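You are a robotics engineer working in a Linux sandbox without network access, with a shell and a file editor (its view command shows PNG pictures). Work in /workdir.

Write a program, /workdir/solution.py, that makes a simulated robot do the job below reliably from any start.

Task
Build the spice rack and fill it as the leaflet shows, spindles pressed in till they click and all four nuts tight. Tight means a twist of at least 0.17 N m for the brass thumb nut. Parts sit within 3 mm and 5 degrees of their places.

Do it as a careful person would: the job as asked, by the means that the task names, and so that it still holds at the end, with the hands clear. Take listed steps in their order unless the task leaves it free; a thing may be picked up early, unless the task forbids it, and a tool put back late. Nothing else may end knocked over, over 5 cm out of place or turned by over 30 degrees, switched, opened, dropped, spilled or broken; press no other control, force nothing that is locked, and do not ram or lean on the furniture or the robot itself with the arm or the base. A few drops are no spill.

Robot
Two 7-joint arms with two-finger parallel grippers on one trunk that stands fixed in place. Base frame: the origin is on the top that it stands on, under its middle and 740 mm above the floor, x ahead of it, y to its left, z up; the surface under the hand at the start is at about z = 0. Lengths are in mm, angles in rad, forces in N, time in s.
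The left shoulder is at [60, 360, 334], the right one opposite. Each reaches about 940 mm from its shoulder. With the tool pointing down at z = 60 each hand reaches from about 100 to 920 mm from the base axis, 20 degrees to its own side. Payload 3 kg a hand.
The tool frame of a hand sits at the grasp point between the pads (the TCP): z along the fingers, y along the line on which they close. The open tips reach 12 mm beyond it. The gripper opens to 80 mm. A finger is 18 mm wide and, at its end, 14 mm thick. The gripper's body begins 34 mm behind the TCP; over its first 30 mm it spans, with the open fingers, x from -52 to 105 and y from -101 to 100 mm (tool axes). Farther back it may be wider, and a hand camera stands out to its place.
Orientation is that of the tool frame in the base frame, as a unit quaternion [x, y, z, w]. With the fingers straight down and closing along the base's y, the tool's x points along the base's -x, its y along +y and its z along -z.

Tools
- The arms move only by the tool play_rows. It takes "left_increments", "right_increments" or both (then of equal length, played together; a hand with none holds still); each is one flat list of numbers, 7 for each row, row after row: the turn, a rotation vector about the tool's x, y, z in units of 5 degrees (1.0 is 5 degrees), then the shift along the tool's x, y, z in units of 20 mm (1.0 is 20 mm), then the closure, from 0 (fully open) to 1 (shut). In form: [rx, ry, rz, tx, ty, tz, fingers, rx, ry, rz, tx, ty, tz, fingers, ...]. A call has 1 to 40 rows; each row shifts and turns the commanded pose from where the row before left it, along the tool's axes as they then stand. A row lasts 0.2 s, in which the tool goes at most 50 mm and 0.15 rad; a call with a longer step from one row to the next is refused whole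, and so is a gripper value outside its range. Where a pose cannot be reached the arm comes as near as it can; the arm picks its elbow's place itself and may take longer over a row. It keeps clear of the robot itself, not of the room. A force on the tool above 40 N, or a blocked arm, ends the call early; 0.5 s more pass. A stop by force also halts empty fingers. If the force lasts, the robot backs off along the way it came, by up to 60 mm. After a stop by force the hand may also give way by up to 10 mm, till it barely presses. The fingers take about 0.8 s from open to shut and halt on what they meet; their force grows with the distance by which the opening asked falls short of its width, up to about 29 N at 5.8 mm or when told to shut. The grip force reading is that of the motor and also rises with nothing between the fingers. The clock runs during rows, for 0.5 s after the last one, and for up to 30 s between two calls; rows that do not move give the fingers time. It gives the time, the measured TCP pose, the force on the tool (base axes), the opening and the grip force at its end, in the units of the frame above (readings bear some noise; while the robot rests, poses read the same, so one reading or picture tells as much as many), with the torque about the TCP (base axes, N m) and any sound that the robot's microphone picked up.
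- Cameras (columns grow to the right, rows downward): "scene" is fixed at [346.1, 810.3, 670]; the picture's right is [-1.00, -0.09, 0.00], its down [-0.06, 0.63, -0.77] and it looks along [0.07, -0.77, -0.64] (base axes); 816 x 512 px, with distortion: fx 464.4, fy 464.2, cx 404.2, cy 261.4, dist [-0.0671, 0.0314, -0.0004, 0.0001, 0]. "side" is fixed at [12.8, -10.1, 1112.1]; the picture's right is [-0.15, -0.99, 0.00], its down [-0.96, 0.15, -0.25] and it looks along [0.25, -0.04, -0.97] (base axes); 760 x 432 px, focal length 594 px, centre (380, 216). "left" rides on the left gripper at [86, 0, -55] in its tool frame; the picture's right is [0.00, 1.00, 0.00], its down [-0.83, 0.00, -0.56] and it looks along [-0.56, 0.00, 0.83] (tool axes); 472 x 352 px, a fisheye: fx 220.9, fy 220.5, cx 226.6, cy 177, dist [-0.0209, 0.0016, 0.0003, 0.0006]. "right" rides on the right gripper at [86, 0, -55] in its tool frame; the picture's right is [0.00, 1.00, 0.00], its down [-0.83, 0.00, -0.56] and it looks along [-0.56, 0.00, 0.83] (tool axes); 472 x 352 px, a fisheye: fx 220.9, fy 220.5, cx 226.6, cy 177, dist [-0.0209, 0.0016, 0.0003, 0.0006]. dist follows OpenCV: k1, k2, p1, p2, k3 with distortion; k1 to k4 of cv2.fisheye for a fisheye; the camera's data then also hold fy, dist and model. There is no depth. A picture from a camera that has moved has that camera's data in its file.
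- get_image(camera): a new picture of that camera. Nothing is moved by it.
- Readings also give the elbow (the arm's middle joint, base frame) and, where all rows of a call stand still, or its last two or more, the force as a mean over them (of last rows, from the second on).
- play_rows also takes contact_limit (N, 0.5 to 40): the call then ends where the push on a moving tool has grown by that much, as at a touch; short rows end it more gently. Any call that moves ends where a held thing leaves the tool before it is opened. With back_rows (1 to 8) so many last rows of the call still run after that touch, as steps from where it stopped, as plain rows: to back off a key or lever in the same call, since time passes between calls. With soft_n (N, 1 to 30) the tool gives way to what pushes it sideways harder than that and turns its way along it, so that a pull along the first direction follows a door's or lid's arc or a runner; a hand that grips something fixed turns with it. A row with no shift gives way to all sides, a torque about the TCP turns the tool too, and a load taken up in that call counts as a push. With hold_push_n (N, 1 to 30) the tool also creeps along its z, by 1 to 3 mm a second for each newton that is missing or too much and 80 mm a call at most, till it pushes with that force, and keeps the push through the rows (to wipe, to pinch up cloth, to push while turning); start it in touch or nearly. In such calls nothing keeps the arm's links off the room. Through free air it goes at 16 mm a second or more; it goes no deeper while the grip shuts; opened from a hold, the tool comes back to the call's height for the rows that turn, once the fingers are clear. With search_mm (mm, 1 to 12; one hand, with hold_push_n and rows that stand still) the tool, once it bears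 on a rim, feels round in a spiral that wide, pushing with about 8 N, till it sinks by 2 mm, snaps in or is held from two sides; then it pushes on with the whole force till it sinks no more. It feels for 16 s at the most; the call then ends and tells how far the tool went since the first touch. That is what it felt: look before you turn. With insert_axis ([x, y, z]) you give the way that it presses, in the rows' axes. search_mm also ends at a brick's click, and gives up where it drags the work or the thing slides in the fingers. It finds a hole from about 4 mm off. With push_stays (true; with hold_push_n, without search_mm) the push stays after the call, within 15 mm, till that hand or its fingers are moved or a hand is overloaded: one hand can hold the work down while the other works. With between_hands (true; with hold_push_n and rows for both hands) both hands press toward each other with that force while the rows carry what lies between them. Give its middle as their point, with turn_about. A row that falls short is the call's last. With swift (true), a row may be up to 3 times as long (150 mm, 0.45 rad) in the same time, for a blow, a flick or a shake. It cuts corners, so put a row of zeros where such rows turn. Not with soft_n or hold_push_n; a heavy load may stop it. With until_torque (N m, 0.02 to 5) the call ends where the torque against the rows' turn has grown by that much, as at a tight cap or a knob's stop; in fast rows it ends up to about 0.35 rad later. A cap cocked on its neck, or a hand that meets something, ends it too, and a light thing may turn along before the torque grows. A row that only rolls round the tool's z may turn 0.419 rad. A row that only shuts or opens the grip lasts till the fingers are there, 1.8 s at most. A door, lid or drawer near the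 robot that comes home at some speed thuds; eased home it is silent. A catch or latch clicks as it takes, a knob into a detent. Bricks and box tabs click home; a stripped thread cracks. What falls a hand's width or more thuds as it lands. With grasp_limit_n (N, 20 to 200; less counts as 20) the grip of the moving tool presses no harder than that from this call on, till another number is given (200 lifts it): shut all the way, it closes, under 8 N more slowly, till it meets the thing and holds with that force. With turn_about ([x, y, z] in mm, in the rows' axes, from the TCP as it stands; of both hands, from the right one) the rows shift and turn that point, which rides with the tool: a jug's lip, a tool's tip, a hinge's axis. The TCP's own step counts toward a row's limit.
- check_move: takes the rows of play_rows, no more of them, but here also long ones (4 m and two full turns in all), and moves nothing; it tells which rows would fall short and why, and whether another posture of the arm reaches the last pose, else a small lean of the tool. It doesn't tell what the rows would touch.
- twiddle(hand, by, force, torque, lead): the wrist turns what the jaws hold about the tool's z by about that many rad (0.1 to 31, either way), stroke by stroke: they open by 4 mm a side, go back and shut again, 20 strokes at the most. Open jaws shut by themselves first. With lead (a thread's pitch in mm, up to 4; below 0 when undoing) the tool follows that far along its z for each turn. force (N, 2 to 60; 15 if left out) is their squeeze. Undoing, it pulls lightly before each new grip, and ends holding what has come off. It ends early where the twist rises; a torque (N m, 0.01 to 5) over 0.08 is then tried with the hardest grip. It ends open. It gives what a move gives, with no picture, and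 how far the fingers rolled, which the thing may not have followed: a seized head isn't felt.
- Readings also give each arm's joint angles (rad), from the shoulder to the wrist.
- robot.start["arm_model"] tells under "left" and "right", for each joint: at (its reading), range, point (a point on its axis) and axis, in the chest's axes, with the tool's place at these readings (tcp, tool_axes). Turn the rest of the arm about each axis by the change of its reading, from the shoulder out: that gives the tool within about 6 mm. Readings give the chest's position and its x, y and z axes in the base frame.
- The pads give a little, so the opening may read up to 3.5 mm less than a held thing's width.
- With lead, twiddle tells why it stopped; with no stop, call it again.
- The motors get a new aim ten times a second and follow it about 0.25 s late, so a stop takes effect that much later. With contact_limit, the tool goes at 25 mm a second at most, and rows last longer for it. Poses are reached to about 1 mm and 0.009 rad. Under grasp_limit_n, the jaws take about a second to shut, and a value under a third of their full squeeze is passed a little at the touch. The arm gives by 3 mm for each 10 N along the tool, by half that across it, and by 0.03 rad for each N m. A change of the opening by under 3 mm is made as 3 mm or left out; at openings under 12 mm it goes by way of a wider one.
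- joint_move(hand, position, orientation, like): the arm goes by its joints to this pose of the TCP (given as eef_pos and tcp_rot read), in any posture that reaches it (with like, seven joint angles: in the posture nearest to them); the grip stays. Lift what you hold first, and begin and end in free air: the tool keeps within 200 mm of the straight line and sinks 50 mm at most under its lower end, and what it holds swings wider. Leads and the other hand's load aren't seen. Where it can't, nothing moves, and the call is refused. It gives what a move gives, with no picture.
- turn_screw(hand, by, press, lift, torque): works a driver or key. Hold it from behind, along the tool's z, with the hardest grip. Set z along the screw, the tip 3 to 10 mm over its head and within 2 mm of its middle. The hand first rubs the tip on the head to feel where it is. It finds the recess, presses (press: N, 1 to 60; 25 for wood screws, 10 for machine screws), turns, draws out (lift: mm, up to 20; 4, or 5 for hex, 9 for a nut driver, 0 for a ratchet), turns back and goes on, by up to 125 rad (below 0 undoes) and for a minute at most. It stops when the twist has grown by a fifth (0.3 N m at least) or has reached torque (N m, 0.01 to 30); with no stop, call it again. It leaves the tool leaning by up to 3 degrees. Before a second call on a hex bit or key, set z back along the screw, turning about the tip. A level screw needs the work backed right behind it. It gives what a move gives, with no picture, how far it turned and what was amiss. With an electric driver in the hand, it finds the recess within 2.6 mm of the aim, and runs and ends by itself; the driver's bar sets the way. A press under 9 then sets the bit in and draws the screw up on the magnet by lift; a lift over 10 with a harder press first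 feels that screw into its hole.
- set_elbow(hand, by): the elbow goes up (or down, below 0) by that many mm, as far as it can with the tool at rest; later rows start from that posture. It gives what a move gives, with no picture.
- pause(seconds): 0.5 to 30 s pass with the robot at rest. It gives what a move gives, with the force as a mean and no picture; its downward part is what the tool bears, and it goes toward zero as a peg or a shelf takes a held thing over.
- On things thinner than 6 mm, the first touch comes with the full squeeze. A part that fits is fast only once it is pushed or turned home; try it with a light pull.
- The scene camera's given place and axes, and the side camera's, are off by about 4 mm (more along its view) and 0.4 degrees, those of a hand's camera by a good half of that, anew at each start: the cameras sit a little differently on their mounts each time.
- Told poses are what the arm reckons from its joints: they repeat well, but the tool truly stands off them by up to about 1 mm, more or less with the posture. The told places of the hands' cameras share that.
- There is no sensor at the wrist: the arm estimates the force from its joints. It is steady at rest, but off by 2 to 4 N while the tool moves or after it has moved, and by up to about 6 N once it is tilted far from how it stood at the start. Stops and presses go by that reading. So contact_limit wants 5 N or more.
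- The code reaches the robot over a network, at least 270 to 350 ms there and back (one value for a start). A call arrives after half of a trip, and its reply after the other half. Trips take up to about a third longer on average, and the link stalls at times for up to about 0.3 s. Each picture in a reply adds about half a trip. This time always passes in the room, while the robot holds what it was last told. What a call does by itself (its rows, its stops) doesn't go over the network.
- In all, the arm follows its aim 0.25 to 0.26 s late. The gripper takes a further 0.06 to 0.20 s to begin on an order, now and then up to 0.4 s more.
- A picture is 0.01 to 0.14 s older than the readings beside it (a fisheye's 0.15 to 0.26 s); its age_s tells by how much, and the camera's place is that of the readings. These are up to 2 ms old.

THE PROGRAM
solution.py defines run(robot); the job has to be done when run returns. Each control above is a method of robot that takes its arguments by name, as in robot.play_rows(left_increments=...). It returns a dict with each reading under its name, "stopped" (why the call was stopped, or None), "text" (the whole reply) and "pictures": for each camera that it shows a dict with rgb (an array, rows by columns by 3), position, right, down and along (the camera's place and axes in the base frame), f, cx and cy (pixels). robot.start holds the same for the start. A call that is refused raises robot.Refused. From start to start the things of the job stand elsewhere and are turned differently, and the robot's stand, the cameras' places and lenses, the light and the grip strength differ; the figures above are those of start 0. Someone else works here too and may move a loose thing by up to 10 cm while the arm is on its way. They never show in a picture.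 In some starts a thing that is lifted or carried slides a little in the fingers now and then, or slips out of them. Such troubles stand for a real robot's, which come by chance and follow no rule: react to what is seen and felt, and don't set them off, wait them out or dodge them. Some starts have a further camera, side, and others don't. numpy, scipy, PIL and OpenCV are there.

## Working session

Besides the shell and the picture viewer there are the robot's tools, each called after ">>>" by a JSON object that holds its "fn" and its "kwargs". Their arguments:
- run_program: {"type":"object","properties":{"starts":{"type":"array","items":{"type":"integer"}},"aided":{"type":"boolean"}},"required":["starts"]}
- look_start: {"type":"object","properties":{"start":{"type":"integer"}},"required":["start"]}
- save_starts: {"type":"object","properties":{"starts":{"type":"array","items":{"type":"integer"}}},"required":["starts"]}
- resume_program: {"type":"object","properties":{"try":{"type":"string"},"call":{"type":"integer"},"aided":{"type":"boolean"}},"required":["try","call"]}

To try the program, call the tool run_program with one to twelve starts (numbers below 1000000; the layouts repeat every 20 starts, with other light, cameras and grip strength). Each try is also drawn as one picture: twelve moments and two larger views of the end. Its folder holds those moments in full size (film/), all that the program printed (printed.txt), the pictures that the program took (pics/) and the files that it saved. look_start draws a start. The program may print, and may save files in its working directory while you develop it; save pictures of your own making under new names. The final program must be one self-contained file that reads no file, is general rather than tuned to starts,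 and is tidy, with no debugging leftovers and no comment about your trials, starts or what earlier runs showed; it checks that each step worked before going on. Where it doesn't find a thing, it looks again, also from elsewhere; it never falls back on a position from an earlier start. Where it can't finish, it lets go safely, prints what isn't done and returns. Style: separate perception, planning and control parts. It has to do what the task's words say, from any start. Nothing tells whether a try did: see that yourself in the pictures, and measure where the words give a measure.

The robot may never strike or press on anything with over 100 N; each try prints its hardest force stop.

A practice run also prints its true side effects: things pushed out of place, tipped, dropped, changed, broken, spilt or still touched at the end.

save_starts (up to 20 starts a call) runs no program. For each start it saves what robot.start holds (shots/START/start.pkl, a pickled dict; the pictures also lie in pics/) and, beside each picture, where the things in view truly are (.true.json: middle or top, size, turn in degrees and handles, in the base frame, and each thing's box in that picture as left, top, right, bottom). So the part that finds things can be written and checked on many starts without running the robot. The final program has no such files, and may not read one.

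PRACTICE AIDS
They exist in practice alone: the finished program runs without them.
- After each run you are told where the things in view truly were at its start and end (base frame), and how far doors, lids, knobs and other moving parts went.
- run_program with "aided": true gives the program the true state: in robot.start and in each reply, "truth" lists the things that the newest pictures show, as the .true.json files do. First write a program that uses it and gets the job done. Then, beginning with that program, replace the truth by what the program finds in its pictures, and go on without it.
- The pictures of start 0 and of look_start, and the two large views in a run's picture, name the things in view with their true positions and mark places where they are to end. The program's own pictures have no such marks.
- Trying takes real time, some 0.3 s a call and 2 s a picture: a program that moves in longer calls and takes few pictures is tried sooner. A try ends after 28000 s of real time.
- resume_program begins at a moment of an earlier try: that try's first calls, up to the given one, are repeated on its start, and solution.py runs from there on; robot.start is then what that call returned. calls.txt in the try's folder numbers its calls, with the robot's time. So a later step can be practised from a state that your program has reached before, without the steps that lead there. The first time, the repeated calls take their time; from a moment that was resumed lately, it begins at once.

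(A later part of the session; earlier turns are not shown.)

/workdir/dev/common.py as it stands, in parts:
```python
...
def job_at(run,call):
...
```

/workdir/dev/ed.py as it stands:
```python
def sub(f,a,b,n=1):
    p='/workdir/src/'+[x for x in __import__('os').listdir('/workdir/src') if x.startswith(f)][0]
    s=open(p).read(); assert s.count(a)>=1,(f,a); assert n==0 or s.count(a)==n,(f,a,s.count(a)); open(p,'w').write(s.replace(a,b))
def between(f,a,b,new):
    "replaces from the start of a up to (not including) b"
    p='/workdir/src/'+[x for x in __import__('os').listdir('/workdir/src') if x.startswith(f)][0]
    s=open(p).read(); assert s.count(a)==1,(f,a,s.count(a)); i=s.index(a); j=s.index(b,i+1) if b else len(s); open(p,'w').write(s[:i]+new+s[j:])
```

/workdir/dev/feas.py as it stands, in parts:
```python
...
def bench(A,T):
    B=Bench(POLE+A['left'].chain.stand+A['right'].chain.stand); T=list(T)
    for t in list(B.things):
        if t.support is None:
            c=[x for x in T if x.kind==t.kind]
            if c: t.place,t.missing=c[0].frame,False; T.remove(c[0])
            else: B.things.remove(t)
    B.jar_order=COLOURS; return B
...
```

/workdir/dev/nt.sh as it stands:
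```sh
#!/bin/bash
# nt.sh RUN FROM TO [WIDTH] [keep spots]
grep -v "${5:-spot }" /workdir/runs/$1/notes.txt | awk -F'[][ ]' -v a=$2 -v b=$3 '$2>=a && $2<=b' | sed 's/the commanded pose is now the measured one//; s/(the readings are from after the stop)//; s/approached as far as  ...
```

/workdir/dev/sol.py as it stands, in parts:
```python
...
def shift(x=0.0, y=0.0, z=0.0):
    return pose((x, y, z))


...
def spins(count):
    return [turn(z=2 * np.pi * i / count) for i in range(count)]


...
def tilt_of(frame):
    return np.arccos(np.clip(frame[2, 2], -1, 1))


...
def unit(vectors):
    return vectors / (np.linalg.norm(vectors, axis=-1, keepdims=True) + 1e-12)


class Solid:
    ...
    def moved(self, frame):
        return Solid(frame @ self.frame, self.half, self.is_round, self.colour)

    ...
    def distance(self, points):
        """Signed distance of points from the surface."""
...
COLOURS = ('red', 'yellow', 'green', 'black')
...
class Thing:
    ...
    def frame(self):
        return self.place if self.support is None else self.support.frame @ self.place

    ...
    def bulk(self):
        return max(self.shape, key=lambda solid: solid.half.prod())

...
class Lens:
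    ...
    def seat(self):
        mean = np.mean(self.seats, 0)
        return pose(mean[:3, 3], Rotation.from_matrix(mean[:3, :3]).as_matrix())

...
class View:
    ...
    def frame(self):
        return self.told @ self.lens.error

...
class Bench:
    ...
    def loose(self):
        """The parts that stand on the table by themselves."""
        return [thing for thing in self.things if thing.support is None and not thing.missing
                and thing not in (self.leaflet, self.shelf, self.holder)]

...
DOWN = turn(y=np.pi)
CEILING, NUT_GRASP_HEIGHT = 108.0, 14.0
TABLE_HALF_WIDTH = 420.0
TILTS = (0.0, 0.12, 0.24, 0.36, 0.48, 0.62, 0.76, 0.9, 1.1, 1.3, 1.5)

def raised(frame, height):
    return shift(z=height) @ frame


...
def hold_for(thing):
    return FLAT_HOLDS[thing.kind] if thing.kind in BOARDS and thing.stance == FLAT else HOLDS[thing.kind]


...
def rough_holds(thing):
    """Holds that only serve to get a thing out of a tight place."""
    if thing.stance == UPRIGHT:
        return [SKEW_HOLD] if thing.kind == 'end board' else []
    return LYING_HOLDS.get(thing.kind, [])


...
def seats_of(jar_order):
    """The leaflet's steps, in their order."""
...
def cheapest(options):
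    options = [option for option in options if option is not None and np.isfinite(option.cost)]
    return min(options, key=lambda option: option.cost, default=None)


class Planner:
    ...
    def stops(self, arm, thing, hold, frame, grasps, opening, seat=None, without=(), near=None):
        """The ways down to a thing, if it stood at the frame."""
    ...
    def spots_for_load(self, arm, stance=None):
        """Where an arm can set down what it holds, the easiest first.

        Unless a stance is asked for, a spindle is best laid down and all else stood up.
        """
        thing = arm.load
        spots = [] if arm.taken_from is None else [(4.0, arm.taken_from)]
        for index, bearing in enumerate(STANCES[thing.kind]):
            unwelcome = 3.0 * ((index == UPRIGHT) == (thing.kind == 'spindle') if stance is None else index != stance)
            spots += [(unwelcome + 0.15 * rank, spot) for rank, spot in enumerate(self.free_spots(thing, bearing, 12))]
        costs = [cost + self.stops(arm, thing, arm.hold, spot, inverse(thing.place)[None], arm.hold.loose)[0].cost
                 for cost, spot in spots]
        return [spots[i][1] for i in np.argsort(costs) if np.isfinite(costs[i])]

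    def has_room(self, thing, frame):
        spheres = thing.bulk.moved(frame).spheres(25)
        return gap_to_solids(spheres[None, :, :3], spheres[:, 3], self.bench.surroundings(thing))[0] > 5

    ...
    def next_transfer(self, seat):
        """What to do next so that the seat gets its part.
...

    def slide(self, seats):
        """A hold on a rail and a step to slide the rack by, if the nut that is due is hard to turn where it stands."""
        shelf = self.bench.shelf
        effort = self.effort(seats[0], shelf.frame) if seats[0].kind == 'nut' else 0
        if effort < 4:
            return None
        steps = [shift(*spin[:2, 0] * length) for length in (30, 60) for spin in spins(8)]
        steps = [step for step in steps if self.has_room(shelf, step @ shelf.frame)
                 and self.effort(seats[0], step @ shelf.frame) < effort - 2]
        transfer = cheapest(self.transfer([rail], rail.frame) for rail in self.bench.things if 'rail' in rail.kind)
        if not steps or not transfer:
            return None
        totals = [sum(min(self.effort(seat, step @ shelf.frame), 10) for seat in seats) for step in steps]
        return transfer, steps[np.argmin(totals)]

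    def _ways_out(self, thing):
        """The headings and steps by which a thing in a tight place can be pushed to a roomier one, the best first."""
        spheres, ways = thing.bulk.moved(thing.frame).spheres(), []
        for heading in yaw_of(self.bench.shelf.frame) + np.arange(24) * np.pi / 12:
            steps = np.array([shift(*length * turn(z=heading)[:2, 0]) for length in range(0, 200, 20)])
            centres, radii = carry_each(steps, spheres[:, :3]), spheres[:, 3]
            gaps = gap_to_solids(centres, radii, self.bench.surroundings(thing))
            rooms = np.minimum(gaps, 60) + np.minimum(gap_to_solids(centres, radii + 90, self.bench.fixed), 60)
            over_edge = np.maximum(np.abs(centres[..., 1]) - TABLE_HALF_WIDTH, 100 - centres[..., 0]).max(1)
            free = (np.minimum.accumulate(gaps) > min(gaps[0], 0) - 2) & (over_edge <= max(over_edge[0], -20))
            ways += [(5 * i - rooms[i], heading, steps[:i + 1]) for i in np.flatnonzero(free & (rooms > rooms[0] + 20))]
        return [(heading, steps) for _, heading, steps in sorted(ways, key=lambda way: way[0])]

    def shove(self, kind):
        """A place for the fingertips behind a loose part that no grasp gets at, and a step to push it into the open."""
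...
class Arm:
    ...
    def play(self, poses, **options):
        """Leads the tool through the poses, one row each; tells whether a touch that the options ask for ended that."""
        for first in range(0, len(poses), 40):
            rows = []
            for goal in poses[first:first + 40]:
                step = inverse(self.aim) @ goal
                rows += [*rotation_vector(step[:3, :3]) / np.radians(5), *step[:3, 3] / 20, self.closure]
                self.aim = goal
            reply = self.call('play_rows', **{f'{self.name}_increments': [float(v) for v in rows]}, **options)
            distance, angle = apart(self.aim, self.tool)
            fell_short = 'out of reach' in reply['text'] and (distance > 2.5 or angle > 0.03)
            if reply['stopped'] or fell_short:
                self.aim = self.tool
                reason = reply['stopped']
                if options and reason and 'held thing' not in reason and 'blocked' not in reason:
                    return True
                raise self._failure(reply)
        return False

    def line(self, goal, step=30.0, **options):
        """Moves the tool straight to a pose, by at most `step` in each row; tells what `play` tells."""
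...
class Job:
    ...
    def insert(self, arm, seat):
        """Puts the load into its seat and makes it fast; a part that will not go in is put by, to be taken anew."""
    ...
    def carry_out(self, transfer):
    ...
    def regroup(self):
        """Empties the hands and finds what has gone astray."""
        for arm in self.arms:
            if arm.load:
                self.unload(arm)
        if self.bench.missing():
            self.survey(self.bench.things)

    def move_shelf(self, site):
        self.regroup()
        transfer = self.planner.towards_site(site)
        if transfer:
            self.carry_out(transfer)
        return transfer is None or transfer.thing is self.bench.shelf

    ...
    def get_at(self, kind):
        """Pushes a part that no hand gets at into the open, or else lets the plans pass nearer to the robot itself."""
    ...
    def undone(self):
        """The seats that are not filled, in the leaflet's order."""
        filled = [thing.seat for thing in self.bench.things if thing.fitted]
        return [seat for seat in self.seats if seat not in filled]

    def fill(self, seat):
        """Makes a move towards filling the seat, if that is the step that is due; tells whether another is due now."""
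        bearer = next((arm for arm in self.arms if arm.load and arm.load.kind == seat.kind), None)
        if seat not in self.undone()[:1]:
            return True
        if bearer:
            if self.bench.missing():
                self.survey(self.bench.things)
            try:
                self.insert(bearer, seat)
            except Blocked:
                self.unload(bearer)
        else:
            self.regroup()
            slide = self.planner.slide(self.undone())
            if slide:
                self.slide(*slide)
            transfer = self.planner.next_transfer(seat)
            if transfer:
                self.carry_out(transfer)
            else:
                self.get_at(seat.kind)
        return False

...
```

```bash
cd /workdir; cat src/b_parts.py; sed -n '/^class Bench/,$p' src/c2_search.py
```

```text
# ======================================================================================================
# The parts: each frame has its origin under the part's middle, x along the part and z up
# ======================================================================================================

COLOURS = ('red', 'yellow', 'green', 'black')
SHELF_TOP = 18.0
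STUD_X, STUD_Y, STUD_TOP = 127.0, 38.0, 89.0
SPINDLE_X = (-56.0, 0.0, 56.0)
POCKET_X = (-84.0, -28.0, 28.0, 84.0)
SHEET = shift(z=6) @ turn(x=np.radians(60))
DIAGRAM_DISCS = carry(SHEET, [(u, 44, 0) for u in (44.6, 81.8, 119.0, 156.2)])


def jar_shape(colour):
    return [cylinder(22, (76, 92), colour), cylinder(22, (0, 76))]


SHAPES = {
    'shelf': [box(276, 96, (0, SHELF_TOP), 'warm')]
    + [cylinder(2.6, (SHELF_TOP, STUD_TOP), None, x, y) for x in (-STUD_X, STUD_X) for y in (-STUD_Y, STUD_Y)],
    'holder': [box(150, (-21, 69), (0, 16), 'warm'), box(120, 27, (16, 38))],
    'leaflet': [box((9, 193), (12, 77), (0, 0.2), 'warm').moved(SHEET)],
    'back board': [box(226, 9, (0, 60), 'warm')],
    'spindle': [cylinder(6.5, (10, 60), 'warm'), cylinder(3.4, (0, 10), 'warm'), cylinder(2.6, (60, 68), 'warm')],
    'end board': [box(96, 22, (0, 50), 'warm')],
    'grooved rail': [box(276, 20, (0, 10), 'warm')],
    'bored rail': [box(276, 20, (0, 10), 'warm')],
    'nut': [cylinder(10.5, (0, 12), 'warm'), cylinder(8.3, (12, 14.5), 'warm'), cylinder(5.2, (14.5, 16.5), 'warm')],
    **{f'{colour} jar': jar_shape(colour) for colour in COLOURS},
}
EASEL = [box(424, (-3, 299), (-30, 1)).moved(SHEET), box(424, (60, 215), (0, 100))]
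JARS, BOARDS = [f'{colour} jar' for colour in COLOURS], ['back board', 'end board']
STRIPES = {jar: [cylinder(22.2, (z, z + 4), colour) for z in (23.5, 51.5)] for jar, colour in zip(JARS, COLOURS)}


def toppled(kind, **angles):
    """The pose of a part that is turned over, with its middle above the origin and its lowest point at z = 0."""
    solids = [solid.moved(turn(**angles)) for solid in SHAPES[kind]]
    corners = np.array([solid.frame[:3, 3] + side * solid.extent for solid in solids for side in (1, -1)])
    low, high = corners.min(0), corners.max(0)
    return shift(*-(low + high)[:2] / 2, -low[2]) @ turn(**angles)


UPRIGHT, ON_END, FLAT, UPSIDE_DOWN = range(4)
STANCES = {kind: [np.eye(4)] for kind in SHAPES}
for jar in JARS:
    STANCES[jar].append(toppled(jar, y=np.pi / 2))
for lying in ('spindle', 'nut'):
    STANCES[lying] += [toppled(lying, y=np.pi / 2), toppled(lying, y=-np.pi / 2)]
STANCES['nut'].append(toppled('nut', x=np.pi))
NUT_RESTS = [np.eye(4), STANCES['nut'][UPSIDE_DOWN]]
NUT_RESTS += [spin @ shift(z=10.5) @ turn(y=tilt) @ shift(z=-8) for spin in spins(12) for tilt in (np.pi / 2, 2.1)]
NUT_ON_ITS_RIM, RAIL_ON_ITS_EDGE = toppled('nut', y=np.pi / 2 + 0.35), toppled('grooved rail', x=np.pi / 2)
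for board in BOARDS:
    STANCES[board] += [toppled(board, y=np.pi / 2), toppled(board, x=np.pi / 2)]


def is_upright(frame):
    return tilt_of(frame) < 0.5


class Thing:
    """A part, the holder or the leaflet, and its place: on the table, or in the frame of what supports it.

    A thing counts as `fallen` as long as it may be in another stance than the believed one.
    """

    def __init__(self, kind, place=None, support=None):
        self.kind, self.place, self.support = kind, place, support
        self.missing, self.fallen, self.fitted, self.seat = place is None, False, False, None

    @property
    def frame(self):
        return self.place if self.support is None else self.support.frame @ self.place

    @property
    def root(self):
        return self.support or self

    @property
    def shape(self):
        return SHAPES[self.kind]

    @property
    def bulk(self):
        return max(self.shape, key=lambda solid: solid.half.prod())

    @property
    def stance(self):
        """Which of its kind's stances the thing is in."""
        return int(np.argmax([stance[2, :3] @ self.frame[2, :3] for stance in STANCES[self.kind]]))

    @property
    def bearing(self):
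        """The pose that its stance gives it on its footing."""
        return STANCES[self.kind][self.stance]

    @property
    def footing(self):
        """The upright frame on the table to which its stance refers."""
        frame = self.frame @ inverse(self.bearing)
        return on_table(*frame[:2, 3], yaw_of(frame))

    def solids(self):
        return [solid.moved(self.frame) for solid in (EASEL if self.kind == 'leaflet' else self.shape)]


def hand_solids(opening):
    """The parts of the hand that its own camera sees, in the tool frame."""
    solids = [box(40, 202, (-70, -34))]
    for side in (-1, 1):
        for inner, outer, z, width in ((-1.5, 14, (-14, 12), 19), (6, 21, (-26, -12), 21), (3, 27, (-36, -22), 22)):
            solids.append(box(width, sorted((side * (opening / 2 + inner), side * (opening / 2 + outer))), z))
    return solids
class Bench:
    """What is believed about the things on the table, kept up to date from views."""

    def __init__(self, fixed):
        self.fixed, self.jar_order = fixed, None
        self.leaflet, self.shelf, self.holder = Thing('leaflet'), Thing('shelf'), Thing('holder')
        self.landmarks = [self.leaflet, *(Thing(f'{colour} jar') for colour in COLOURS), self.shelf]
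        self.things = [*self.landmarks, self.holder, Thing('back board', shift(z=16), self.holder),
                       *(Thing('spindle', shift(x, 48, 6), self.holder) for x in (-50, 0, 50)),
                       *map(Thing, ['grooved rail', 'bored rail'] + 2 * ['end board'] + 4 * ['nut'])]

    def of(self, kind):
        return [thing for thing in self.things if thing.kind == kind]

    def missing(self):
        return [thing for thing in self.things if thing.missing]

    def loose(self):
        """The parts that stand on the table by themselves."""
        return [thing for thing in self.things if thing.support is None and not thing.missing
                and thing not in (self.leaflet, self.shelf, self.holder)]

    def solids(self, *without):
        """The solids of all things in known places, but for some things and what they support."""
        return [solid for thing in self.things if not thing.root.missing and thing not in without
                and thing.root not in without for solid in thing.solids()]

    def surroundings(self, *without):
        """The same solids, and those of the robot's base."""
        return self.fixed + self.solids(*without)

    def outline(self, thing, frame):
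        """The shape of a thing together with what it supports, and with the marks that tell it when it lies."""
        marks = [] if is_upright(frame) else STRIPES.get(thing.kind, [])
        borne = [solid.moved(part.place) for part in self.things if part.support is thing for solid in part.shape]
        return thing.shape + marks + borne

    def fit(self, thing, frame, views, reaches=(8, 4, 2, 2), **options):
        freedom = STANDING_ROUND if thing.shape[0].is_round and is_upright(frame) else STANDING
        return Fit(self.outline(thing, frame), frame, views, self.surroundings(thing), freedom, reaches, **options)

    def refine(self, things, views, least_share=0.5):
        for thing in things:
            fit = self.fit(thing, thing.frame, views, (3, 2))
            if fit.share > least_share and fit.count > 15:
                thing.place = fit.frame

    def calibrate(self, views):
        """Corrects the seat of one hand's camera, and the shelf's place, from views all round the shelf."""
        lens = views[0].lens
        fit = self.fit(self.shelf, self.shelf.frame, views, (10, 6, 3, 2, 2), calibrate=True)
        note(f'calibrated {np.round(fit.values[6:], 1)} {fit.share:.2f}', 2)
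        lens.is_calibrated = fit.share > 0.5
        if lens.is_calibrated:
            self.shelf.place = fit.frame
        else:
            lens.error = np.eye(4)

    def bareness(self, thing, views):
        return bare_share(views, thing.solids()[0], self.surroundings(thing))

    def take_stock(self, views, wanted):
        """Searches the whole table for those of the wanted things that are missing, or are not in their places."""
        for thing in self.loose():
            thing.missing = thing in wanted and self.bareness(thing, views) > 0.6
        search = Search(views, self.fixed)
        search.leave_out(self.solids())
        for thing in [thing for thing in wanted if thing.missing]:
            thing.fallen = thing.place is not None and len(STANCES[thing.kind]) > 1
            if thing is self.leaflet:
                score, frame, self.jar_order = search.diagram()
                note(f'leaflet {score:.2f} {self.jar_order}', 2)
                if score > 0.45:
                    thing.place, thing.missing = self.fit(thing, frame, views).frame, False
            else:
                self._spot(thing, search, (4, 2, 2))
            if not thing.missing:
                search.leave_out([s for part in self.things if part.root is thing for s in part.solids()])

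    def _spot(self, thing, search, reaches):
        """Takes the best of the places and stances that a search offers for a thing, if it is good enough."""
        before, was, found = None, UPRIGHT, []
        if thing.place is not None:
            before, was = thing.footing, thing.stance
        least_share = 0.3 if all(view.lens.is_calibrated for view in search.views) else 0.05
        widest_yaw = np.pi if thing is self.holder and before is None else np.pi / 2
        for index in range(len(STANCES[thing.kind])) if thing.fallen else [was]:
            stance, lying_jar = STANCES[thing.kind][index], thing.kind in JARS and index != UPRIGHT
            if lying_jar:
                offers = search.lying_jars(thing.shape[0].colour, 3)
            else:
                shape = [solid.moved(stance) for solid in self.outline(thing, stance)]
                offers = search.candidates(shape, 3, widest_yaw, before)
            for score, frame in offers:
                if score > max(0.35, offers[0][0] - 0.15) or frame is before and score > 0:
                    fit = self.fit(thing, frame @ stance, search.views, reaches)
                    merit = score + 0.6 * fit.share + 0.15 * (frame is before and index == was)
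                    note(f'  spot {thing.kind} {index} {score:.2f} {fit.share:.2f} {np.round(fit.frame[:2, 3])}', 3)
                    if merit > 0.75 and (fit.share > least_share or fit.count < 15 or lying_jar):
                        found.append((merit, fit.frame))
        rivals = [frame for _, frame in found] + ([thing.place] if was != UPRIGHT else [])
        if found:
            thing.place, thing.missing = max(found, key=lambda pair: pair[0])[1], False
        if found and thing.fallen and thing.kind not in JARS:
            middle, others = thing.solids()[0].frame[:3, 3], self.surroundings(thing)
            rivals = [frame for frame in rivals if np.linalg.norm((frame @ thing.shape[0].frame)[:3, 3] - middle) < 30]
            areas = [explained_area(search.views, [s.moved(frame) for s in thing.shape], others) for frame in rivals]
            note(f'  areas {[(Thing(thing.kind, f).stance, int(np.degrees(yaw_of(Thing(thing.kind, f).footing))), int(a)) for f, a in zip(rivals, areas)]}', 3)
            thing.place = rivals[np.argmax(areas)]

    def spot_on_supports(self, spindle, views_of):
        """Takes the likeliest place for a missing spindle that the close views of each support offer."""
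        best = 0.15
        for support, views in views_of.items():
            others = [solid for thing in self.things if not thing.root.missing
                      for solid in thing.solids()[thing is support:]]
            score, place = loose_spindle(views, support, self.fixed + others)
            note(f'  loose on {support.kind} {score:.2f} {np.round(place[:3, 3])} {np.round(place[:3, 2], 2)}', 2)
            if score > best:
                best, spindle.place, spindle.support = score, place, support
                spindle.missing, spindle.fallen = False, True

    def tell_apart(self, shelf_views, views):
        """Settles on which side of the shelf the groove lies, and which rail is the bored one."""
        side = [(x, STUD_Y, SHELF_TOP) for x in (-100, -84, -28, 28, 84, 100)]
        other_side = np.multiply(side, (1, -1, 1))
        groove = darkness(shelf_views, self.shelf.frame, side, other_side, self.surroundings(self.shelf))
        if groove < 0:
            self.shelf.place = self.shelf.place @ turn(z=np.pi)
        rails = sorted(self.of('grooved rail') + self.of('bored rail'), key=lambda rail: self.holes(rail, views))
        rails[0].kind, rails[1].kind = 'grooved rail', 'bored rail'
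        note(f'groove {groove:.2f} holes {np.round([self.holes(r, views) for r in rails], 2)}', 2)

    def holes(self, rail, views):
        """How plainly a rail shows the three holes of the bored one."""
        spots = [(x, 0, 10) for x in SPINDLE_X]
        return darkness(views, rail.frame, spots, np.add(spots, (20, 0, 0)), self.surroundings(rail))

    def groove_way(self, rail, views):
        """The direction in which the groove of a rail on its edge faces; the first of the views is from the side."""
        footing = self.fit(rail, rail.footing @ RAIL_ON_ITS_EDGE, views).frame @ inverse(RAIL_ON_ITS_EDGE)
        side = np.sign(carry(inverse(footing), views[0].eye)[1])
        middle, *margins = ([(x, 5 * side, z) for x in range(-100, 101, 10)] for z in (10, 3, 17))
        dip = min(darkness(views[:1], footing, middle, margin, self.surroundings(rail)) for margin in margins)
        note(f'  dip {dip:.2f} side {side * footing[:2, 1]}', 2)
        return footing[:3, 1] * (side if dip > 0.1 else -side)

    def examine(self, thing, views):
        """Settles from close by what the look at the whole left open about a part that is to be taken."""
        if thing.kind == 'back board' and thing.support is self.holder:
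            along_slot = (6, 0.7, 0, 0, 0, 0.5)
            fit = Fit(thing.shape, thing.frame, views, self.surroundings(thing), along_slot, pivot=thing.frame)
            note(f'  board {np.round(fit.values[[0, 1, 5]], 1)} {fit.share:.2f}', 3)
            thing.place = inverse(self.holder.frame) @ fit.frame
        elif thing.kind == 'nut' and thing.support is None:
            thing.place = self.nut_pose(thing, views)

    def nut_pose(self, nut, views):
        """Of all the ways in which a nut can rest, the one that best explains its outline and its hole."""
        footing, others = nut.footing, self.surroundings(nut)
        fits = [Fit(nut.shape, frame, views, others, (15, 15, 0, 0, 0, 40), (4, 4, 2, 2), footing)
                for frame in [nut.frame, *(footing @ rest for rest in NUT_RESTS)]]
        areas = np.array([explained_area(views, [s.moved(fit.frame) for s in nut.shape], others) for fit in fits])
        merits = 3 * areas / max(areas.max(), 100) + [fit.share + hole_shown(views, fit.frame, others) for fit in fits]
        merits[0] += 0.08
        note(f'  nut pose {merits.argmax()} tilt {tilt_of(fits[merits.argmax()].frame):.1f} {merits[1] - merits[2:].max():.2f}', 3)
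        return fits[merits.argmax()].frame

    def follow_up(self, views, target, point=None):
        """Finds the target anew near its place, and checks the things round a point; gives those that are gone."""
        bareness = {target: 1.0} if target else {}
        near = []
        for thing in self.things if point is not None else ():
            if thing.support is None and not thing.missing and thing not in (self.leaflet, target):
                distance = thing.solids()[0].distance(point)
                share = self.bareness(thing, views) if distance < 230 else 0
                if share > 0.25:
                    bareness[thing] = share
                elif distance < 130:
                    near.append(thing)
        for thing in bareness:
            thing.missing = True
        for thing, share in bareness.items():
            reach = 130 + np.linalg.norm(thing.solids()[0].extent[:2])
            search = Search(views, self.fixed, [(middle - reach, middle + reach) for middle in thing.place[:2, 3]])
            search.leave_out(self.solids())
            stance = thing.stance
            self._spot(thing, search, (8, 4, 2, 2))
            thing.fallen &= thing.stance == stance
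            thing.missing &= bool(share > 0.6)
        self.refine(near, views, 0.7)
        return [thing for thing in bareness if thing.missing]

    def place_in_hand(self, thing, views):
        """Where a held part sits in the tool frame, if it has plainly slid down or swung; else None."""
        down = -thing.place[:3, 2]
        pivot = pose(rotation=np.column_stack([np.cross((0, 1, 0), down), (0, 1, 0), down]))
        swings = 0.5 if thing.kind == 'nut' or 'jar' in thing.kind else 10
        others = self.surroundings()
        still = Fit(thing.shape, thing.place, views, others, np.full(6, 0.02), (2,), pivot, in_hand=True)
        for guess in (0.0,) if thing.shape[0].is_round else (0.0, 0.15, -0.15, 0.3, -0.3):
            fit = Fit(thing.shape, pivot @ turn(y=guess) @ inverse(pivot) @ thing.place, views, others,
                      (0.5, 0.5, 8, 0.5, swings, 0.5), (14, 10, 8, 4, 4, 2, 2), pivot, in_hand=True)
            if fit.share > 0.6:
                break
        slid, swung = fit.values[2] - 1.3, guess + fit.values[4] / 100
        note(f'  load z {slid:.1f} pitch {np.degrees(swung):.1f} {still.share:.2f}>{fit.share:.2f} n{fit.count}', 3)
        slid *= slid > (1.8 if 'rail' in thing.kind else 4.2)
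        swung *= slid > 0 or abs(swung) > min(3 / thing.shape[0].half[0], 0.13)
        if fit.share > max(0.75, still.share + 0.15) and fit.count > 20 and (slid or swung):
            note('  LOAD MOVED', 2)
            return pivot @ shift(z=slid) @ turn(y=swung) @ inverse(pivot) @ thing.place
        return None

    def let_fall(self, thing, frame, support, place, seat):
        """A part that fell from the frame is expected at its last place on a support if it hung over that."""
        thing.place, thing.support, thing.seat, thing.fallen = place, support, seat, True
        if support is None or np.linalg.norm(thing.frame[:2, 3] - frame[:2, 3]) > 10:
            thing.place, thing.support, thing.seat = on_table(*frame[:2, 3], yaw_of(frame)), None, None
            thing.missing = True
        self.things.append(thing)

    def not_there(self, thing):
        """The jaws missed a thing: its stance is then in doubt, or, if it was already, that it is on its support."""
        if thing.support and thing.fallen:
            thing.place, thing.support, thing.seat = on_table(*thing.frame[:2, 3], yaw_of(thing.frame)), None, None
            thing.missing = True
        elif thing.support is not self.shelf:
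            thing.fallen = len(STANCES[thing.kind]) > 1
```

```bash
cd /workdir/dev; cat d1.py; cat > d3.py <<'E'
from common import *
import sol,sys,time
from sol import *
run,call=sys.argv[1].split('@'); J=job_at(run,int(call)); B=J.bench; P=J.planner
J.seats=seats_of(COLOURS)
nut=[t for t in B.loose() if t.kind=='nut'][0]; print(np.round(nut.frame,2),nut.stance)
def options(tag):
    for hold in [hold_for(nut),*rough_holds(nut)]:
      for arm in J.arms:
        st=P.stops(arm,nut,hold,nut.frame,hold.approaches,hold.wide)
        c=np.array([s.cost for s in st])+hold.costs
        for i in np.argsort(c)[:2]:
            if np.isfinite(c[i]):
                T=st[i].frame@hold.grasps[i]; out=unit((T[:2,3]-arm.chain.shoulder[:2]))
                print(tag,arm.name,'%.1f'%c[i],'tilt %.2f'%tilt_of(DOWN@T),np.round(T[:3,3]),'skew %.0f'%np.degrees(np.arcsin(T[:2,1]@out)))
options('now')
for l in (6,12):
    for a in J.arms: a.chain.leeway=l
    options('leeway%d'%l)
for a in J.arms: a.chain.leeway=0
p=B.shelf.place
for d in (30,60):
    B.shelf.place=shift(*unit(p[:2,3]-nut.frame[:2,3])*d)@p; options('slid%d'%d)
B.shelf.place=p
t=time.time(); s=P.shove('nut'); print(s and (s[0].arm.name,s[0].cost,s[1][:2,3]),time.time()-t)
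E
export OMP_NUM_THREADS=1; python3 d3.py 050_start207@567; python3 d3.py 050_start216@1034
```

```text
import sys; from common import *; import sol
from sol import *
for a in sys.argv[1:]:
    run,call=a.split('@'); J=job_at(run,int(call)); B=J.bench; P=J.planner
    t=[t for t in B.things if t.stance!=UPRIGHT][0]
    print(a,t.kind,t.stance,np.round(t.frame,2),'shelf',np.round(inverse(B.shelf.frame)@t.solids()[0].frame[:,3],1),'holder',np.round(inverse(B.holder.frame)@t.solids()[0].frame[:,3],1))
    for hold in [hold_for(t),*rough_holds(t)]:
        sp=P.space(J.arms[0],t,alone=True); sp.things+=t.solids()
        tools=(t.frame@hold.turns)@hold.approaches[:,None]
        tilts=np.arccos(np.clip(-tools[...,2,2],-1,1))
        ok=(tools[...,2,3]-tips_below(tilts)>-1)&(np.abs(tools[...,2,1])<=.1)&(tilts<1.55)
        g=sp.hand_gaps(tools[ok],hand_spheres(hold.wide))
        print(' hold',hold.width,ok.sum(),np.round(np.sort(g)[::-1][:10],1))
        for arm in J.arms:
            print('  ',arm.name,np.round(sorted(s.cost for s in P.stops(arm,t,hold,t.frame,hold.approaches,hold.wide))[:5],1))
[[  1.    -0.     0.   174.41]
 [  0.     1.     0.   329.56]
 [  0.     0.     1.     0.  ]
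 [  0.     0.     0.     1.  ]] 0
now left 9.4 tilt 0.95 [178. 331.  18.] skew -29
now left 9.8 tilt 1.00 [177. 330.  21.] skew -29
leeway6 left 7.6 tilt 0.90 [174. 330.  16.] skew -30
leeway6 left 8.4 tilt 0.90 [178. 331.  16.] skew -29
leeway12 left 6.8 tilt 0.90 [174. 330.  16.] skew -30
leeway12 left 7.7 tilt 0.90 [178. 331.  16.] skew -29
slid30 left 9.2 tilt 0.95 [178. 329.  18.] skew 0
slid30 left 9.5 tilt 1.00 [177. 329.  21.] skew 0
slid30 right 11.5 tilt 1.00 [180. 330.  21.] skew 80
slid60 left 9.2 tilt 0.95 [178. 329.  18.] skew 0
slid60 left 9.5 tilt 1.00 [177. 329.  21.] skew 0
slid60 right 11.5 tilt 1.00 [180. 330.  21.] skew 80
None 125.10898947715759
[[ 2.6000e-01 -9.6000e-01 -0.0000e+00  5.0845e+02]
 [-9.6000e-01 -2.6000e-01 -0.0000e+00 -1.5000e-01]
 [ 0.0000e+00  0.0000e+00 -1.0000e+00  1.6500e+01]
 [ 0.0000e+00  0.0000e+00  0.0000e+00  1.0000e+00]] 3
slid60 left 4.7 tilt 0.80 [506.  -1.  16.] skew 69
slid60 left 12.9 tilt 0.84 [504.   4.  15.] skew -6
slid60 right 3.7 tilt 0.80 [506.   0.  16.] skew -54
slid60 right 7.7 tilt 0.84 [504.   4.  15.] skew -84
None 18.51462197303772
```

```bash
cd /workdir; cat dev/ed.py dev/build.sh; python3 - <<'E'
import sys; sys.path.insert(0,'/workdir/dev')
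from ed import *
between('f_','    def slide(self, seats):','    def _ways_out(self, thing):','''    def _slide_by(self, steps, seats):
        """A hold on a rail of the rack, and that one of the free steps which makes the seats easiest to work at."""
        shelf = self.bench.shelf
        steps = [step for step in steps if self.has_room(shelf, step @ shelf.frame)]
        rails = [thing for thing in self.bench.things if 'rail' in thing.kind and thing.fitted]
        transfer = cheapest(self.transfer([rail], rail.frame) for rail in rails)
        if not steps or not transfer:
            return None
        totals = [sum(min(self.effort(seat, step @ shelf.frame), 10) for seat in seats) for step in steps]
        return transfer, steps[np.argmin(totals)]

    def slide(self, seats):
        """A way to slide the rack, if the nut that is due is hard to turn where it stands."""
        frame = self.bench.shelf.frame
        effort = self.effort(seats[0], frame) if seats[0].kind == 'nut' else 0
        if effort < HARD_WORK:
            return None
        return self._slide_by([step for step in SLIDES if self.effort(seats[0], step @ frame) < effort - 2], seats)

    def slide_away(self, seats):
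        """A way to slide the rack off from a part that is due, if that lies near it."""
        shelf = self.bench.shelf
        for place in [thing.frame[:3, 3] for thing in self.bench.loose() if thing.kind == seats[0].kind]:
            gap = shelf.bulk.moved(shelf.frame).distance(place)
            steps = [step for step in SLIDES if gap < 160
                     and shelf.bulk.moved(step @ shelf.frame).distance(place) > gap + 25
                     and self.effort(seats[0], step @ shelf.frame) < HARD_WORK]
            if steps:
                return self._slide_by(steps, seats)
        return None

''')
sub('f_','''TABLE_HALF_WIDTH = 420.0
''','''TABLE_HALF_WIDTH, HARD_WORK = 420.0, 4.0
SLIDES = [shift(*spin[:2, 0] * length) for length in (30, 60) for spin in spins(8)]
''')
sub('f_','''        Unless a stance is asked for, a spindle is best laid down and all else stood up.
''','''        Unless a stance is asked for, a spindle is best laid down and all else stood up. A load that sits
        so deep in the jaws that their tips would meet the table first is let go from just above it.
''')
sub('f_','''        costs = [cost + self.stops(arm, thing, arm.hold, spot,''','''        spots += [(cost + 6, raised(spot, 7)) for cost, spot in spots]
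        costs = [cost + self.stops(arm, thing, arm.hold, spot,''')
between('h_','''            self.regroup()
            slide = self.planner.slide(self.undone())''','''        return False

    def do_step''','''            self.regroup()
            self.fetch(seat)
''')
sub('h_','''    def fill(self, seat):
''','''    def fetch(self, seat):
        """Takes a part for the seat a step nearer to it, or makes room for that."""
        slide = self.planner.slide(self.undone())
        if slide:
            self.slide(*slide)
        transfer = self.planner.next_transfer(seat)
        is_cramped = not transfer or transfer.start.cost > HARD_WORK and len(transfer.arm.chain.failed) > 2
        slide = is_cramped and self.planner.slide_away(self.undone())
        if slide:
            self.slide(*slide)
        elif transfer:
            self.carry_out(transfer)
        else:
            self.get_at(seat.kind)

    def fill(self, seat):
''')
E
dev/build.sh devlog; cat dev/resume.py; cd dev; cat > d4.py <<'E'
from common import *
import sol,sys,time
from sol import *
for a in sys.argv[1:]:
    run,call=a.split('@'); J=job_at(run,int(call)); B=J.bench; P=J.planner
    S=seats_of(COLOURS); un=[s for s in S if not any(t.fitted and t.kind==s.kind and np.linalg.norm(t.place[:2,3]-s.place[:2,3])<5 for t in B.things)]
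    print([s.kind for s in un])
    for k in range(3):
        t=time.time(); tr=P.next_transfer(un[0]); print(' transfer',tr and (tr.arm.name,round(tr.cost,1),round(tr.start.cost,1)),round(time.time()-t))
        t=time.time(); s=P.slide_away(un); print(' slide',s and (s[0].arm.name,round(s[0].cost,1),np.round(s[1][:2,3])),round(time.time()-t))
        if not s: break
        B.shelf.place=s[1]@B.shelf.place
E
OMP_NUM_THREADS=1 python3 d4.py 050_start207@567 050_start216@1034 046_start203@600
```

```text
def sub(f,a,b,n=1):
    p='/workdir/src/'+[x for x in __import__('os').listdir('/workdir/src') if x.startswith(f)][0]
    s=open(p).read(); assert s.count(a)>=1,(f,a); assert n==0 or s.count(a)==n,(f,a,s.count(a)); open(p,'w').write(s.replace(a,b))
def between(f,a,b,new):
    "replaces from the start of a up to (not including) b"
    p='/workdir/src/'+[x for x in __import__('os').listdir('/workdir/src') if x.startswith(f)][0]
    s=open(p).read(); assert s.count(a)==1,(f,a,s.count(a)); i=s.index(a); j=s.index(b,i+1) if b else len(s); open(p,'w').write(s[:i]+new+s[j:])
#!/bin/bash
# usage: build.sh [tail files in dev/...]   (no args = final file)
cd /workdir; cat src/*.py > dev/sol.py; cp dev/sol.py solution.py
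for f in "$@"; do cat dev/$f.py >> solution.py; done
python3 -m py_compile solution.py

def _resume(run_name, call, most=None):
    import pickle
    def stream(f):
        out = []; f = open(f, 'rb')
        while True:
            try: out.append(pickle.load(f))
            except Exception: return out
    items = stream(f'/workdir/runs/{run_name}/log.stream'); st = items[0]
    recs = [r for r in stream(f'/workdir/runs/{run_name}/states.stream') if r[1] != 'load']
    cams = {i + 1: it[1]['camera'] for i, it in enumerate(items[1:]) if it[0] == 'get_image'}
    init = Job.__init__
    def __init__(self, robot):
        now = robot.start; robot.start = st; init(self, robot)
        self.arms[0].readings.update({k: v for k, v in now.items() if k.startswith(('left_', 'right_'))})
        for a in self.arms: a.aim = a.tool; a.closure = 1 - a.opening / 80
        B = self.bench; B.things = []
        for r in recs:
            if r[0] <= call and r[5]:
                name = cams[max(c for c in cams if c <= r[0])]
                a = [a for a in self.arms if a.name == name][0]; a.lens.error = r[5][-1][0]; a.lens.is_calibrated = True
        rec = [r for r in recs if r[0] <= call][-1]
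        for k, p, s, m, f, fl in rec[4]:
            t = {'leaflet': B.leaflet, 'shelf': B.shelf, 'holder': B.holder}.get(k) or next((x for x in B.landmarks if x.kind == k), None) or Thing(k)
            t.place, t.missing, t.fitted, t.fallen = p, m, f, fl
            t.support = {'shelf': B.shelf, 'holder': B.holder}.get(s); B.things.append(t)
            if s == 'shelf' and f: t.seat = min((x for x in self.seats if x.kind == k), key=lambda x: np.linalg.norm(x.place[:3, 3] - p[:3, 3]))
        if 'FIXUP' in globals(): FIXUP(self)
    def work(self):
        for _ in range(most or 30):
            if self.undone(): self.do_step(self.undone()[0])
    Job.__init__, Job.work = __init__, work
['nut', 'nut', 'red jar', 'yellow jar', 'green jar', 'black jar']
 transfer ('left', np.float64(11.3), np.float64(5.4)) 21
 slide ('right', np.float64(0.2), array([60.,  0.])) 6
 transfer ('left', np.float64(11.7), np.float64(5.3)) 23
 slide None 1
['spindle', 'nut', 'nut', 'red jar', 'yellow jar', 'green jar', 'black jar']
 transfer None 0
 slide None 0
['nut', 'red jar', 'yellow jar', 'green jar', 'black jar']
 transfer None 66
 slide ('right', np.float64(0.2), array([30.,  0.])) 4
 transfer ('left', np.float64(5.3), np.float64(1.3)) 5
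 slide None 1
```

```bash
cd /workdir; dev/build.sh devlog resume; echo "_resume('050_start207', 567, 2)" >> solution.py; sed -n 563,569p runs/050_start207/calls.txt
```

```text
563 1636.9 s play_rows
564 1650.1 s twiddle
565 1652.1 s play_rows
566 1676.0 s play_rows
567 1679.9 s joint_move
568 1681.9 s joint_move
569 1686.0 s joint_move
```

>>> {"fn": "resume_program", "kwargs": {"try": "050_start207", "call": 567}}

```text
start 207: the program ran to its end; ended at 2036 s after 88 calls; force stops 0; side effects: none; picture: runs/051_start207/film.png
truly, at the start (base frame, mm): rack shelf board middle [269.0, 144.0, 45.0], turned -92.0 degrees; end board middle [380.0, 255.0, 25.0], turned -144.0 degrees; end board middle [98.0, 85.0, 25.0], turned -44.0 degrees; bored rail middle [526.0, 432.0, 5.0], turned 16.0 degrees; grooved rail middle [334.0, 575.0, 5.0], turned 170.0 degrees; back board middle [414.0, -118.0, 46.0], turned 30.0 degrees; paprika jar middle [318.0, -274.0, 46.0], turned 84.0 degrees; turmeric jar middle [521.0, 327.0, 46.0], turned 127.0 degrees; oregano jar middle [509.0, -246.0, 46.0], turned 140.0 degrees; pepper jar middle [215.0, -160.0, 46.0], turned 116.0 degrees; gallery spindle middle [347.0, -101.0, 40.0], turned -60.0 degrees; gallery spindle middle [390.0, -76.0, 40.0], turned -60.0 degrees; gallery spindle middle [434.0, -51.0, 40.0], turned -60.0 degrees; brass thumb nut middle [172.0, 240.0, 9.0], turned -52.0 degrees; brass thumb nut middle [321.0, 427.0, 9.0], turned 14.0 degrees; brass thumb nut middle [381.0, 107.0, 9.0], turned 127.0 degrees
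truly, at the end (base frame, mm): rack shelf board middle [342.0, 97.0, 45.0], turned -95.0 degrees; end board middle [354.0, 224.0, 43.0], turned -96.0 degrees; end board middle [329.0, -29.0, 43.0], turned -96.0 degrees; bored rail middle [303.0, 101.0, 73.0], turned -95.0 degrees; grooved rail middle [379.0, 94.0, 73.0], turned 84.0 degrees; back board middle [379.0, 94.0, 42.0], turned -96.0 degrees; paprika jar middle [318.0, -274.0, 46.0], turned 84.0 degrees; turmeric jar middle [521.0, 327.0, 46.0], turned 127.0 degrees; oregano jar middle [509.0, -246.0, 46.0], turned 140.0 degrees; pepper jar middle [215.0, -160.0, 46.0], turned 116.0 degrees; gallery spindle middle [298.0, 45.0, 42.0], turned -140.0 degrees; gallery spindle middle [304.0, 101.0, 42.0], turned -35.0 degrees; gallery spindle middle [309.0, 157.0, 42.0], turned -35.0 degrees; brass thumb nut middle [367.0, -33.0, 86.0], turned 167.0 degrees; brass thumb nut middle [292.0, -26.0, 86.0], turned -19.0 degrees; brass thumb nut middle [437.0, 51.0, 9.0], turned 103.0 degrees
Stopped early: no hand gets the nut to its place.
Not done: nut, red jar, yellow jar, green jar, black jar
calls 88 sim 2036 real 380 cpu 62
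```

```bash
cd /workdir; dev/nt.sh 051_start207 0 100 200
```

```text
[0 0s] nut by left cost 11.3 stance 0 tilt 0.9>0.9 x 4 to [440. 100.]
[4 1671s] REFUSED joint_move it found no way there; nothing moved
[5 1676s] play_rows: left hand out of reach, : row 15 (row 15: the arm would meet the robot's body; short by 7.0 mm and 0.017 rad)
[6 1676s] areas [(0, 0, 758), (0, 0, 758), (1, -69, 680), (1, -2, 690), (2, -76, 682), (2, 2, 679), (3, -89, 809), (3, 0, 809)]
[6 1676s] nut pose 1 tilt 0.0 0.21
[7 1679s] play_rows: left hand out of reach, : row 1 (row 1: the arm would meet the robot's body; short by 7.0 mm and 0.017 rad)
[7 1679s] SETBACK a pose was out of reach of the left arm
[8 1682s] slide grooved rail by right [60. 0.] cost 0.2
[23 1728s] nut by left cost 12.1 stance 0 tilt 0.9>0.9 x 4 to [180. 160.]
[30 1759s] nut pose 0 tilt 0.0 0.22
[33 1766s] grip 19.5 miss [-0.7 -0.1 -0.1]
[40 1777s] load z -2.7 pitch 0.0 1.00>1.00 n19
[43 1786s] down [0.4 0.2 0.1]
[45 1789s] nut by right cost 0.1 stance 0 tilt 0.0>0.0 x 0
[55 1810s] nut pose 0 tilt 0.0 0.90
[58 1820s] grip 19.7 miss [-0.1 0.7 0.7]
[66 1833s] load z -1.6 pitch -0.0 0.96>1.00 n25
[69 1841s] down [ 0. -0.6 9.7]
[70 1842s] pressed [-0.4 -0.6 5.7]
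[72 1905s] twiddle: rolled: 16.005 | strokes: 7
[72 1905s] nut 16.0 [-0.6 -1. 0. ]
[74 1966s] twiddle: rolled: 16.005 | strokes: 7
[74 1966s] nut 16.0 [ 0.1 -2.5 -0.5]
[76 2004s] twiddle: rolled: 5.899 | strokes: 5 | stopped: torque
[76 2004s] nut 5.9 [-1.1 -1.4 1. ]
[78 2018s] twiddle: rolled: 0.017 | strokes: 2 | stopped: torque
[79 2019s] SETBACK no hand gets the nut to its place
[79 2019s] Traceback (most recent call last):
```

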